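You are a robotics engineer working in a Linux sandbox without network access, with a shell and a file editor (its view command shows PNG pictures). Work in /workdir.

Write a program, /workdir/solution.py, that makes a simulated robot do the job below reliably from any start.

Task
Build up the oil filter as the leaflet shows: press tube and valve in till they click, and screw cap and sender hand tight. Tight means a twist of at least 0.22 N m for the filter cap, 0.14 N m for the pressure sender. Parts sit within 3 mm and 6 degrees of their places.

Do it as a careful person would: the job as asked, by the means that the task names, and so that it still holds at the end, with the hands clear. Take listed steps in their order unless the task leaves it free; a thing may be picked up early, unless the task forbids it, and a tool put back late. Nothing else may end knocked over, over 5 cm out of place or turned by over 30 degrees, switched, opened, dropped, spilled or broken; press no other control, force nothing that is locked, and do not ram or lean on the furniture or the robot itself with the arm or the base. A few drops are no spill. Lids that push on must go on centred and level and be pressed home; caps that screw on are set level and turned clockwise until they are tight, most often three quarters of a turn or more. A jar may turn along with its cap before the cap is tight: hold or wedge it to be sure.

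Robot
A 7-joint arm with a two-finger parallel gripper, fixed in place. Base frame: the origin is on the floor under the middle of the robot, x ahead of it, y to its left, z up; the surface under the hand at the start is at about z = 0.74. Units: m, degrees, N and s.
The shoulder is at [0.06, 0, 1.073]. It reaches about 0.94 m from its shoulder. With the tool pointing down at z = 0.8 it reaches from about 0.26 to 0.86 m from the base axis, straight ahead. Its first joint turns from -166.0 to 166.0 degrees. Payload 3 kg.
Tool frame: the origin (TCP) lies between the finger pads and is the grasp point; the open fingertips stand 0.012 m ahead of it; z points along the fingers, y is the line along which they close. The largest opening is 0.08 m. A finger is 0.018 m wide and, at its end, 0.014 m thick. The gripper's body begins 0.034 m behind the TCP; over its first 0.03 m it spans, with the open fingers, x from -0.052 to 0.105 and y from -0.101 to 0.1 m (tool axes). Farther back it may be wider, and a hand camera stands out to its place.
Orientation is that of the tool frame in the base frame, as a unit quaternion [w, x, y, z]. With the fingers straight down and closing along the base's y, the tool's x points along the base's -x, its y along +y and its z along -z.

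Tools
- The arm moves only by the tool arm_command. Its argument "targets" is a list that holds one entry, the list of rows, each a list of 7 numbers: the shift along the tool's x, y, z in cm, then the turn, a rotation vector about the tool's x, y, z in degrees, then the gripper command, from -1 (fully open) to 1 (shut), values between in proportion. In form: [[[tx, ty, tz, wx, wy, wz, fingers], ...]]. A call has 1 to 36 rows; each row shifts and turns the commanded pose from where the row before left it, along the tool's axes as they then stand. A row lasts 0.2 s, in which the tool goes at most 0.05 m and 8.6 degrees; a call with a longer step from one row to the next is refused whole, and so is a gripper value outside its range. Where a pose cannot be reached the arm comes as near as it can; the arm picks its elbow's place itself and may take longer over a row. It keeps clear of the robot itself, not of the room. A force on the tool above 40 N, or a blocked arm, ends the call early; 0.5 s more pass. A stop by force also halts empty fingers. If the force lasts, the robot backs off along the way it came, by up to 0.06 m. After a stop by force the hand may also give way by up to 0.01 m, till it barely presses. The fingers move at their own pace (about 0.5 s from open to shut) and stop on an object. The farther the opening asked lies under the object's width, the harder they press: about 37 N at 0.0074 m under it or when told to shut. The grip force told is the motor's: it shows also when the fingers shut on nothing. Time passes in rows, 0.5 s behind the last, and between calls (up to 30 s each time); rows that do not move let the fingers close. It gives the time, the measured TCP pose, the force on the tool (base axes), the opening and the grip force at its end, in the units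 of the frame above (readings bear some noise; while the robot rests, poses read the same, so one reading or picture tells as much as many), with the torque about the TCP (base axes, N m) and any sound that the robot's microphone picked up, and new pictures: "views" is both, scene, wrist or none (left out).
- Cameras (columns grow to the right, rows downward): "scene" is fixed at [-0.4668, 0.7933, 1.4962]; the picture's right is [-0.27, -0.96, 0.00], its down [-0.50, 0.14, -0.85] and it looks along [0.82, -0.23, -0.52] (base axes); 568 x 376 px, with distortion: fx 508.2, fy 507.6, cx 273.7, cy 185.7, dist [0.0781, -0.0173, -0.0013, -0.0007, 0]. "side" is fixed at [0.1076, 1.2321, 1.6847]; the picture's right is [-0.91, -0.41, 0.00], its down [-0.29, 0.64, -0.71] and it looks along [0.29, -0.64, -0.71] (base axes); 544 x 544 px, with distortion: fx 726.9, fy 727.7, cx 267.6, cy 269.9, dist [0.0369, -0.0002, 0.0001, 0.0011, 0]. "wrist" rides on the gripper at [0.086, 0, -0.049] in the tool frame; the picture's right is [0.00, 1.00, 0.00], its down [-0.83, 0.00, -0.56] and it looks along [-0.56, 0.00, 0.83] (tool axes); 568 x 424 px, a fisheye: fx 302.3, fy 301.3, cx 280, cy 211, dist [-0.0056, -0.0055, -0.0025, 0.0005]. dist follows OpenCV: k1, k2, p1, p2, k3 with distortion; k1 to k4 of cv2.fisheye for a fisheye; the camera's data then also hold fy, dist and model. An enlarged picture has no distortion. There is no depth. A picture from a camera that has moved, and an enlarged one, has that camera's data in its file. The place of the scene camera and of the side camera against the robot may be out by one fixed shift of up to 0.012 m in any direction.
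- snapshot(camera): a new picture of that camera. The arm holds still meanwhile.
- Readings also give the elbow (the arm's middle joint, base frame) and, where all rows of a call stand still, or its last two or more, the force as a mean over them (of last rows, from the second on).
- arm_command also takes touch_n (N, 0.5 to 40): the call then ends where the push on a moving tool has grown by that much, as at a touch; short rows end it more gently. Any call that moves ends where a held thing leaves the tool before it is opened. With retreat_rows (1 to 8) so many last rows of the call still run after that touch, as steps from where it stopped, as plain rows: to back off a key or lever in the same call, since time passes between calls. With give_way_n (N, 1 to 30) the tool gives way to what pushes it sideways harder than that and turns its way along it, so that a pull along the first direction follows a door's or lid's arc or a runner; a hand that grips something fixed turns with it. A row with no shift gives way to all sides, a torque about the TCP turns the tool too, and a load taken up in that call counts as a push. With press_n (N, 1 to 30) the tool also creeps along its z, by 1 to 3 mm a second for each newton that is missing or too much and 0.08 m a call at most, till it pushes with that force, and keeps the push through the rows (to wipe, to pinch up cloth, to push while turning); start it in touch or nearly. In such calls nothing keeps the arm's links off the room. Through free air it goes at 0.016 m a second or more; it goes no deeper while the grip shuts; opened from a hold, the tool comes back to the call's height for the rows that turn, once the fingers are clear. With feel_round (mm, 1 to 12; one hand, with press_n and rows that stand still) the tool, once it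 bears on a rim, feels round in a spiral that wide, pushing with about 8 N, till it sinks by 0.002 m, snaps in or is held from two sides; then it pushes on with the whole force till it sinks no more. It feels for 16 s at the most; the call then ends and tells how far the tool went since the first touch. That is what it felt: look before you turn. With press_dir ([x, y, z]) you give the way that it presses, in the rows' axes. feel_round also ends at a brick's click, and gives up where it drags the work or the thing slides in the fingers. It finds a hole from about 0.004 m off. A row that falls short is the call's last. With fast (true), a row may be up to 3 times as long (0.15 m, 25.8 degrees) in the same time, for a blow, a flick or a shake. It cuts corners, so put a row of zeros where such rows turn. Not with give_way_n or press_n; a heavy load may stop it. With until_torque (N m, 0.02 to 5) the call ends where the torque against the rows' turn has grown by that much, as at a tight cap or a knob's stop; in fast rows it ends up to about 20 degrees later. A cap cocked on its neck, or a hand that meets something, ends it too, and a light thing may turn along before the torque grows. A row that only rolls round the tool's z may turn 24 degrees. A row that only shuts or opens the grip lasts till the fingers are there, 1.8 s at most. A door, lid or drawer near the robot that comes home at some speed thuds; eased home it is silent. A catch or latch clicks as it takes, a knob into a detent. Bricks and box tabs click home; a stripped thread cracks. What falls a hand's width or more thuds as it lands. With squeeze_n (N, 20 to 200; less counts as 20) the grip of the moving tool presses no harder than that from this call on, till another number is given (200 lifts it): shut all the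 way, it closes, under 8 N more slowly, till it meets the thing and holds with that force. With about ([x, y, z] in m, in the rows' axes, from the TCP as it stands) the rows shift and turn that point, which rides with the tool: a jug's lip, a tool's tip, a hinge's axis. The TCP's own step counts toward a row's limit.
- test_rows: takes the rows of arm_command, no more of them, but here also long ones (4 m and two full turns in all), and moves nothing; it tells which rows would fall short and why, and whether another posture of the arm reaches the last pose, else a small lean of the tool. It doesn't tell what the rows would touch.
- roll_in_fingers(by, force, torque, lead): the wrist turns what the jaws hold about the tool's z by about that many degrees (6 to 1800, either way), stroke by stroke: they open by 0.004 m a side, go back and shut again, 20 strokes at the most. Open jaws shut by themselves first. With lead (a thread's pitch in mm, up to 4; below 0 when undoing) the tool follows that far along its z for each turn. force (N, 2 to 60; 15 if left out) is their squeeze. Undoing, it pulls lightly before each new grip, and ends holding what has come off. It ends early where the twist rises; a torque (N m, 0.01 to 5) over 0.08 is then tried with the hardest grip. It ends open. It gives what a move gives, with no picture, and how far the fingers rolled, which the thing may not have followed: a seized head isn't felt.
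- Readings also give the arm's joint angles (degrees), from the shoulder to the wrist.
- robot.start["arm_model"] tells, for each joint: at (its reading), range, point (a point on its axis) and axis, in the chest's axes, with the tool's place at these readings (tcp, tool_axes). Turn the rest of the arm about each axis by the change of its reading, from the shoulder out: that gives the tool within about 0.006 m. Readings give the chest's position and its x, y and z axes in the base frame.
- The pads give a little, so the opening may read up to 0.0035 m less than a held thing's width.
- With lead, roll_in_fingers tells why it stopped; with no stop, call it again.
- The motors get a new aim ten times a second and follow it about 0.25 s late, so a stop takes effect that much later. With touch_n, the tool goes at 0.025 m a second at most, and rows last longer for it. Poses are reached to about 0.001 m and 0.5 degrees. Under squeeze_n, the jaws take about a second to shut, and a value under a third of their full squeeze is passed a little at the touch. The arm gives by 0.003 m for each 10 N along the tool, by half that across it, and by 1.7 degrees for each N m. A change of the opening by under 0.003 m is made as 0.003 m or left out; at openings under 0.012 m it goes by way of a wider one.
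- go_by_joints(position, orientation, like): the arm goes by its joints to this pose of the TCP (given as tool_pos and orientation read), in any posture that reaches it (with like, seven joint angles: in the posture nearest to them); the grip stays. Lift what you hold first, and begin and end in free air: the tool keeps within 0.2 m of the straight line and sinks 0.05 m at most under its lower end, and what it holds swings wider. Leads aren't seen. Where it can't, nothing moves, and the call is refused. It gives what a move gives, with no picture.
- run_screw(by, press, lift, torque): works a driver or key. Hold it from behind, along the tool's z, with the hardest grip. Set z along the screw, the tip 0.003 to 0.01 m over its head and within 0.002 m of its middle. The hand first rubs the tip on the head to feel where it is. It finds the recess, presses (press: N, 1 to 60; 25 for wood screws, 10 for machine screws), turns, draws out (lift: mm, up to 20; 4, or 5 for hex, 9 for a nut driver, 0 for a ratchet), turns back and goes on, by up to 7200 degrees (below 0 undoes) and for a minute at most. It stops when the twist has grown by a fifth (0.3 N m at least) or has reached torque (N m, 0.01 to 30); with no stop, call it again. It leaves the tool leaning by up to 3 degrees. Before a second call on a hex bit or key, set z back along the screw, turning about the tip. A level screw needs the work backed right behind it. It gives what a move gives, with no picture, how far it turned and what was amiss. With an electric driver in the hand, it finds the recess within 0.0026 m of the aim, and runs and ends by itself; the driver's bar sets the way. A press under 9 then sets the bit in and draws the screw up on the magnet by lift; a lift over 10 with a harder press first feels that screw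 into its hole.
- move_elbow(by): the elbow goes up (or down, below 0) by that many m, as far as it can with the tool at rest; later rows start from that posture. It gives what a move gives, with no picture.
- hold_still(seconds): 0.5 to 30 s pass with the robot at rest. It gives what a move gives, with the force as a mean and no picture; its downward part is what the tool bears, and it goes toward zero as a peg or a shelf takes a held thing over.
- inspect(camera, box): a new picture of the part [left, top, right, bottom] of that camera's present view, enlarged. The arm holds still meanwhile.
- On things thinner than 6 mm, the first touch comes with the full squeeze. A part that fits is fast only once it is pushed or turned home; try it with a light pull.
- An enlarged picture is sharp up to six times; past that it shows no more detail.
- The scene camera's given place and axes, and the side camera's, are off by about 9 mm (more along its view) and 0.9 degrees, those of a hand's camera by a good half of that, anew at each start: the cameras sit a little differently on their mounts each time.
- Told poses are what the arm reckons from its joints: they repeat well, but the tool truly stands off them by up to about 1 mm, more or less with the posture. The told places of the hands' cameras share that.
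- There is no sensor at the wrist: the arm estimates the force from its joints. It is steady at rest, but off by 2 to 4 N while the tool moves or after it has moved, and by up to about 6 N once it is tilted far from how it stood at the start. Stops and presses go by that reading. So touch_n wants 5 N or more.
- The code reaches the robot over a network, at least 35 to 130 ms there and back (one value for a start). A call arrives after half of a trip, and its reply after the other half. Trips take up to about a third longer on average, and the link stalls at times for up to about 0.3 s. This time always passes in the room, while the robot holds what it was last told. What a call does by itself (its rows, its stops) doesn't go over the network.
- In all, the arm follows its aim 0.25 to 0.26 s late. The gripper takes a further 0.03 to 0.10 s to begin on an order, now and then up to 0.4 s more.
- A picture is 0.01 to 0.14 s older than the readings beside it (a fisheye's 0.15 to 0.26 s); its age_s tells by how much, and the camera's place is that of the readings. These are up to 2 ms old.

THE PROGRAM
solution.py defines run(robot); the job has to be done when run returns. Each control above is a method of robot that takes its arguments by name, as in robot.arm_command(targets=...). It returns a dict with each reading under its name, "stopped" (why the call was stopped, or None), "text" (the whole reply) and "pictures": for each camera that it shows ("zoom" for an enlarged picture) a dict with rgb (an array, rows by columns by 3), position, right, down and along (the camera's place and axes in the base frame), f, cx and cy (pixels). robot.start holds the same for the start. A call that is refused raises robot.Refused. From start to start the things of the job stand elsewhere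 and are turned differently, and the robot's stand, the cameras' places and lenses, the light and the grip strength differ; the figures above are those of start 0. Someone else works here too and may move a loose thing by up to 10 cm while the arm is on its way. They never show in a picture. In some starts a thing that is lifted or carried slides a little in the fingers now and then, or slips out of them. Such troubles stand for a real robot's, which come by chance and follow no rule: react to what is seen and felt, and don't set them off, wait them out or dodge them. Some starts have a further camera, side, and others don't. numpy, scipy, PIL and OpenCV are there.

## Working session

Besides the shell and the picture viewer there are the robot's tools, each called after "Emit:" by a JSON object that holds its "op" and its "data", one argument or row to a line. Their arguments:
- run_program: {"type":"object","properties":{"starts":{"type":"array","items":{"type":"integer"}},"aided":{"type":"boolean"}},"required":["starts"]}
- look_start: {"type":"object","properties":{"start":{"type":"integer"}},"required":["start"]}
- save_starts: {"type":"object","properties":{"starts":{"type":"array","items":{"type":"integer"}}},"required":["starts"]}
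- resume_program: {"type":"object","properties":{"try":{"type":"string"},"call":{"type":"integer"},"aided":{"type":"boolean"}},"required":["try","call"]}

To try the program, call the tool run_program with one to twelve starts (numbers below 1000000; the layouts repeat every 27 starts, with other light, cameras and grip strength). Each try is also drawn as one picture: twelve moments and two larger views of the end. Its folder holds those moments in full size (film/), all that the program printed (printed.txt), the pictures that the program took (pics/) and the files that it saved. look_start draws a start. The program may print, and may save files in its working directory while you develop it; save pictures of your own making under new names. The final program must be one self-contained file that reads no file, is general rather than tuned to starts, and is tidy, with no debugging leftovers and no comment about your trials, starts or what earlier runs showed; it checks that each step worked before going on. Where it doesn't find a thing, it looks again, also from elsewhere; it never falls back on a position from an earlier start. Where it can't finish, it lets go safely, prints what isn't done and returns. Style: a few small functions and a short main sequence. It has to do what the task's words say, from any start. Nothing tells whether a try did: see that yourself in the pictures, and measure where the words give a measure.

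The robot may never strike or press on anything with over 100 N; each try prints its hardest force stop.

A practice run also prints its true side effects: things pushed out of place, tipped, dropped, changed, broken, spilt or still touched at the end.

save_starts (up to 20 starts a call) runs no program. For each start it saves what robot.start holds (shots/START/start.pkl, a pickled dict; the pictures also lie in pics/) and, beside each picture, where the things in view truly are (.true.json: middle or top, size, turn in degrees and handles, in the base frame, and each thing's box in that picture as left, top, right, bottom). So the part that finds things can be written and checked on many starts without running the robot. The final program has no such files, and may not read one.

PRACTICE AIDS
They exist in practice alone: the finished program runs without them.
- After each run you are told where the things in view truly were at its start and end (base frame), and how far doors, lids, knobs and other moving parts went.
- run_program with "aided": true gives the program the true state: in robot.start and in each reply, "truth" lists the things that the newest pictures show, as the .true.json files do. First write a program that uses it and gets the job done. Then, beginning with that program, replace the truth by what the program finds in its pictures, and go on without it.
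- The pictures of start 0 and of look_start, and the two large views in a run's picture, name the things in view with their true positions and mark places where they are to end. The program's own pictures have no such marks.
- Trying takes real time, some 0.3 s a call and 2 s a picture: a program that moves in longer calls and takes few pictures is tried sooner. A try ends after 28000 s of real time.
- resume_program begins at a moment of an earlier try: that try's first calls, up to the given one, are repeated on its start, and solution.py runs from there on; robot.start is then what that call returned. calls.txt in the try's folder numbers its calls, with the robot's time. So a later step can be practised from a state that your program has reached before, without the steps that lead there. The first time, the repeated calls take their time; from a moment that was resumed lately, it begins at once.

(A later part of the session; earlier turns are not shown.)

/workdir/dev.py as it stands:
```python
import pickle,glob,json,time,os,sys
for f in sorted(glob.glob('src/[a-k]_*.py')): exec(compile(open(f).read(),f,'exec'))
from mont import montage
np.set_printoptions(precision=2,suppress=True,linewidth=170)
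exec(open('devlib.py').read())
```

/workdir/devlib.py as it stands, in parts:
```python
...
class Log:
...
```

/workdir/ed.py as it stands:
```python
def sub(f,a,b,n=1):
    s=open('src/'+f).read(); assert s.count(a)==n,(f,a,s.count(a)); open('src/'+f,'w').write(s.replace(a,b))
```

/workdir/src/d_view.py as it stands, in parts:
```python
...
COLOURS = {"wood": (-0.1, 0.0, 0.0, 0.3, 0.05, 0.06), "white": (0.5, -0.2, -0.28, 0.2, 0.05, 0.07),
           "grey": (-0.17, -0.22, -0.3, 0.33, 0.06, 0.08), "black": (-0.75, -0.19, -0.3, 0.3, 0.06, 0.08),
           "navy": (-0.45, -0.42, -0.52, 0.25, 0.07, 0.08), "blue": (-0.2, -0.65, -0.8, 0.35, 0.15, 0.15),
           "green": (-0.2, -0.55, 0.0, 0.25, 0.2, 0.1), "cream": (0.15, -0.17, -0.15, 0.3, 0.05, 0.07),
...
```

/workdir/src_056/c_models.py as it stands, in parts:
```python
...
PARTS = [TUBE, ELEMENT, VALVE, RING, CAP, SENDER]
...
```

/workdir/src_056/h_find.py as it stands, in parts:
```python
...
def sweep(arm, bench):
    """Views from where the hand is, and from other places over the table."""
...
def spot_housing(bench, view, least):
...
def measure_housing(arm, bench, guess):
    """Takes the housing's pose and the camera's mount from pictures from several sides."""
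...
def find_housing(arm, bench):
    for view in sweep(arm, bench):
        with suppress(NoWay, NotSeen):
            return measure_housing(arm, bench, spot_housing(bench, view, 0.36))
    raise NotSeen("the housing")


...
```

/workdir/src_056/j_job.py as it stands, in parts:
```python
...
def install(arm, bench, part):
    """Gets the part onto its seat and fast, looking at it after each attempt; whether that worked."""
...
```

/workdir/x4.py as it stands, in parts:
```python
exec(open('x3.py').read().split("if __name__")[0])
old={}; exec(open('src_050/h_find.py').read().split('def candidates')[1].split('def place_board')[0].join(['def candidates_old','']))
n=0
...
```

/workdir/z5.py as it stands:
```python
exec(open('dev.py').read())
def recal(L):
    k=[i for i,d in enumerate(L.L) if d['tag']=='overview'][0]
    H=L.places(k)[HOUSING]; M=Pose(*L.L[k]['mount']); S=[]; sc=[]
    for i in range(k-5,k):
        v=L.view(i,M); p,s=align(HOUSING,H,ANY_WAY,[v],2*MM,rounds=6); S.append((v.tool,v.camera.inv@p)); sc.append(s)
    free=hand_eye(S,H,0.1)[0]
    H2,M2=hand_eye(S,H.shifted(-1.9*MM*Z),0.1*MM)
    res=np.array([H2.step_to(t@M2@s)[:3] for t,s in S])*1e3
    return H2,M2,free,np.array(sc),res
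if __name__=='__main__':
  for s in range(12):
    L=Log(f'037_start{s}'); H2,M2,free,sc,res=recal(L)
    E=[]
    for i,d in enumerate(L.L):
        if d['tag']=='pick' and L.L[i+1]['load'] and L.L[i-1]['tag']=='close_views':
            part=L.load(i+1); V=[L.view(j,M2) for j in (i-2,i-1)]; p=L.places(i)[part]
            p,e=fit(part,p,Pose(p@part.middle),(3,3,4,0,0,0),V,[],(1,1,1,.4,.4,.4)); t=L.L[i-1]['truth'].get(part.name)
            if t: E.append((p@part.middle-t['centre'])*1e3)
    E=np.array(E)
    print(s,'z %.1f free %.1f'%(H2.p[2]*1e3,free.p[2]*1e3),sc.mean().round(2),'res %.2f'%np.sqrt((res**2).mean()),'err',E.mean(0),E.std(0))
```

```bash
cd /workdir; python - <<'E'
from ed import sub
sub('d_view.py','"grey": (-0.17, -0.22, -0.3, 0.33, 0.06, 0.08), "black": (-0.75, -0.19, -0.3, 0.3, 0.06, 0.08),','"grey": (-0.17, -0.2, -0.29, 0.35, 0.06, 0.07), "black": (-0.76, -0.19, -0.3, 0.3, 0.06, 0.07),')
sub('d_view.py','"navy": (-0.45, -0.42, -0.52, 0.25, 0.07, 0.08)','"navy": (-0.5, -0.33, -0.44, 0.3, 0.06, 0.07)')
E
(OMP_NUM_THREADS=1 python x18.py 0 > /tmp/o0 2>&1 &) ; OMP_NUM_THREADS=1 timeout 560 python x18.py 1 > /tmp/o1 2>&1; sleep 10; cat /tmp/o0 /tmp/o1 | sed 's/ 0mm//g'
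```

```text
050_start276 housing was 0.504 now [(0.57, 8), (0.27, 530)] | cap 1.55 f0.90 | element 1.42 f0.00 | tube 1.61 f1.09 | ring 1.77 f0.00 | sender 1.66 f0.00 | valve 1.64 f0.00
050_start411 housing was 0.461 now [(0.47, 11), (0.35, 581)] | cap 1.60 f1.16 | element 1.48 f0.00 | tube 1.50 f0.94 | ring 1.67 f0.00 | sender 1.57 f0.00 | valve 1.60 f0.00
050_start420 housing was 0.587 now [(0.66, 12), (0.34, 674)] | cap 1.61 f0.97 | element 1.71 f0.00 | tube 1.57 f1.00 | ring 1.75 f0.00 | sender 1.62 f1.09 | valve 1.45 f0.00
050_start425 housing was 0.438 now [(0.54, 2), (0.34, 359)] | cap 1.64 f1.14 | element 1.80 f0.00 | tube 1.59 f1.07 | ring 1.80 f0.00 | sender 1.69 f1.00 | valve 1.59 f0.00
050_start438 housing was 0.39 now [(0.42, 557), (0.36, 16)] | cap 1.62 f1.09 | element 1.47 f0.00 | tube 1.68 f1.14 | ring 1.79 f0.00 | sender 1.66 f0.00 | valve 1.62 f0.00
050_start453 housing was 0.557 now [(0.67, 10), (0.25, 733)] | cap 1.48 f1.02 | element 1.74 f0.00 | tube 1.55 f0.00 | ring 1.72 f0.00 | sender 1.48 f0.94 | valve 1.45 f1.09
056_start411 housing was 0.461 now [(0.47, 11), (0.35, 581)] | cap 1.60 f1.14 | element 1.48 f0.00 | tube 1.61 f1.08 | ring 1.68 f0.00 | sender 1.64 f0.00 | valve 1.62 f0.00
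056_start501 housing was 0.62 now [(0.67, 6), (0.35, 499)] | cap 1.51 f0.00 | element 1.59 f0.00 | tube 1.73 f1.11 | ring 1.76 f0.00 | sender 1.65 f0.87 | valve 1.53 f1.15
056_start503 housing was 0.555 now [(0.62, 11), (0.3, 499)] | cap 1.50 f0.00 | element 1.76 f0.00 | tube 1.67 f0.00 | ring 1.67 f0.00 | sender 1.44 f0.95 | valve 1.50 f0.91
056_start505 housing was 0.461 now [(0.58, 10), (0.35, 577)] | cap 1.48 f0.00 | element 1.76 f0.00 | tube 1.60 f1.17 | ring 1.77 f0.00 | sender 1.62 f0.00 | valve 1.48 f1.05
056_start507 housing was 0.558 now [(0.69, 6), (0.37, 492)] | cap 1.35 f0.95 | element 1.65 f0.00 | tube 1.60 f0.00 | ring 1.59 f0.00 | sender 1.44 f1.00 | valve 1.36 f0.98
056_start511 housing was 0.558 now [(0.68, 10), (0.34, 499)] | cap 1.65 f0.00 | element 1.49 f0.00 | tube 1.69 f0.00 | ring 1.80 f0.00 | sender 1.59 f1.03 | valve 1.59 f0.00
050_start403 housing was 0.494 now [(0.53, 6), (0.3, 374)] | cap 1.68 f1.09 | element 1.58 f0.00 | tube 1.71 f0.00 | ring 1.82 f0.00 | sender 1.56 f1.06 | valve 1.58 f0.00
050_start415 housing was 0.574 now [(0.65, 7), (0.31, 551)] | cap 1.52 f0.00 | element 1.77 f0.00 | tube 1.59 f1.09 | ring 1.80 f0.00 | sender 1.64 f0.94 | valve 1.78 f0.00
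050_start424 housing was 0.513 now [(0.58, 9), (0.27, 356)] | cap 1.50 f1.02 | element 1.78 f0.00 | tube 1.69 f1.06 | ring 1.74 f0.00 | sender 1.56 f0.00 | valve 1.44 f1.18
050_start430 housing was 0.551 now [(0.67, 4), (0.3, 655)] | cap 1.60 f0.00 | element 1.39 f0.00 | tube 1.64 f0.00 | ring 1.66 f0.00 | sender 1.52 f0.99 | valve 1.50 f1.07
050_start446 housing was 0.571 now [(0.61, 5), (0.3, 558)] | cap 1.51 f0.00 | element 1.76 f0.00 | tube 1.59 f1.05 | ring 1.80 f0.00 | sender 1.51 f1.03 | valve 1.59 f0.00
050_start459 housing was 0.564 now [(0.65, 4), (0.34, 509)] | cap 1.54 f0.93 | element 1.76 f0.00 | tube 1.60 f0.00 | ring 1.85 f0.00 | sender 1.65 f0.89 | valve 1.71 f0.00
056_start500 housing was 0.514 now [(0.57, 20), (0.4, 521)] | cap 1.45 f1.00 | element 1.72 f0.00 | tube 1.60 f1.04 | ring 1.72 f0.00 | sender 1.39 f0.98 | valve 1.51 f0.00
056_start502 housing was 0.454 now [(0.54, 13), (0.27, 654)] | cap 1.65 f0.00 | element 1.55 f0.00 | tube 1.58 f1.03 | ring 1.72 f0.00 | sender 1.57 f0.94 | valve 1.52 f0.00
056_start504 housing was 0.522 now [(0.6, 4), (0.38, 489)] | cap 1.52 f0.96 | element 1.72 f0.00 | tube 1.64 f1.17 | ring 1.66 f0.00 | sender 1.62 f0.00 | valve 1.63 f0.00
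056_start506 housing was 0.52 now [(0.63, 10), (0.31, 372)] | cap 1.65 f1.11 | element 1.79 f0.00 | tube 1.62 f1.08 | ring 1.84 f0.00 | sender 1.68 f0.99 | valve 1.54 f0.00
056_start508 housing was 0.504 now [(0.57, 13), (0.38, 557)] | cap 1.52 f0.98 | element 1.73 f0.00 | tube 1.63 f1.12 | ring 1.66 f0.00 | sender 1.56 f0.97 | valve 1.63 f0.00
056_start519 housing was 0.539 now [(0.61, 6), (0.38, 483)] | cap 1.36 f0.00 | element 1.27 f0.00 | tube 1.58 f0.97 | ring 1.74 f0.00 | sender 1.56 f0.99 | valve 1.62 f0.00
```

```bash
cd /workdir; python - <<'E'
from ed import sub
sub('h_find.py','''    for view in sweep(arm, bench):
        with suppress(NoWay, NotSeen):
            return measure_housing(arm, bench, spot_housing(bench, view, 0.36))
''','''    for view, least in zip(sweep(arm, bench), np.linspace(0.48, 0.3, 10)):
        with suppress(NoWay, NotSeen):
            return measure_housing(arm, bench, spot_housing(bench, view, least))
''')
E
grep -n "inspect\|snapshot" runs/056_start519/calls.txt | sed -n '128,132p'; grep -c "inspect\|snapshot" runs/056_start519/calls.txt; python - <<'E'
exec(open('dev.py').read())
L=Log('056_start519'); print([(i,L.L[i]['tag']) for i in range(126,131)], len(L.L))
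E
cat exp_run.sh mk.sh
```

```text
402:402 1007.0 s inspect
404:404 1010.0 s inspect
407:407 1016.3 s snapshot
409:409 1018.0 s snapshot
411:411 1020.2 s snapshot
246
[(126, 'pick'), (127, 'close_views'), (128, 'close_views'), (129, 'overview'), (130, 'overview')] 246
# usage: exp_run.sh file  -> solution.py whose main is replaced by the file's
cat src/[a-z]_*.py dbg.py $1 > solution.py
cat src/[a-z]_*.py dbg.py > solution.py
```

```bash
cd /workdir; cat > /tmp/body.py <<'E'
    globals()['ATTEMPTS']=4
    for part in PARTS[4:]:
        if not install(arm, bench, part): print('failed', part.name); break
E
python resume.py 056_start519 129 4 0.08 /tmp/body.py
```

```text
(no output)
```

Emit:
{"op": "resume_program", "data": {
  "try": "056_start519",
  "call": 404
}}

```text
start 519: the program ran to its end; ended at 1634 s after 249 calls; force stops 0; side effects: none; picture: runs/057_start519/film.png
truly, at the start (base frame, m): filter element middle [0.28, 0.53, 0.771], turned 56.0 degrees; sealing ring middle [0.569, 0.373, 0.766], turned -41.0 degrees; centre tube middle [0.616, 0.463, 0.783], turned -41.0 degrees; bypass valve middle [0.461, 0.581, 0.757], turned 163.0 degrees; filter cap middle [0.383, 0.75, 0.773], turned -109.0 degrees; pressure sender middle [0.429, 0.534, 0.757], turned -145.0 degrees; parts board middle [0.595, 0.403, 0.752], turned -41.0 degrees
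truly, at the end (base frame, m): filter element middle [0.407, 0.598, 0.807], turned 49.0 degrees; sealing ring middle [0.407, 0.598, 0.782], turned -6.0 degrees; centre tube middle [0.407, 0.598, 0.803], turned -23.0 degrees; bypass valve middle [0.407, 0.598, 0.842], turned -153.0 degrees; filter cap middle [0.407, 0.598, 0.831], turned -133.0 degrees; pressure sender middle [0.463, 0.541, 0.79], turned 130.0 degrees; parts board middle [0.595, 0.403, 0.752], turned -41.0 degrees; leaflet middle [0.664, 0.751, 0.873], turned -36.0 degrees; slim relay middle [0.124, 0.822, 0.763], turned -45.0 degrees; cube relay middle [0.163, 0.862, 0.763], turned -45.0 degrees
```

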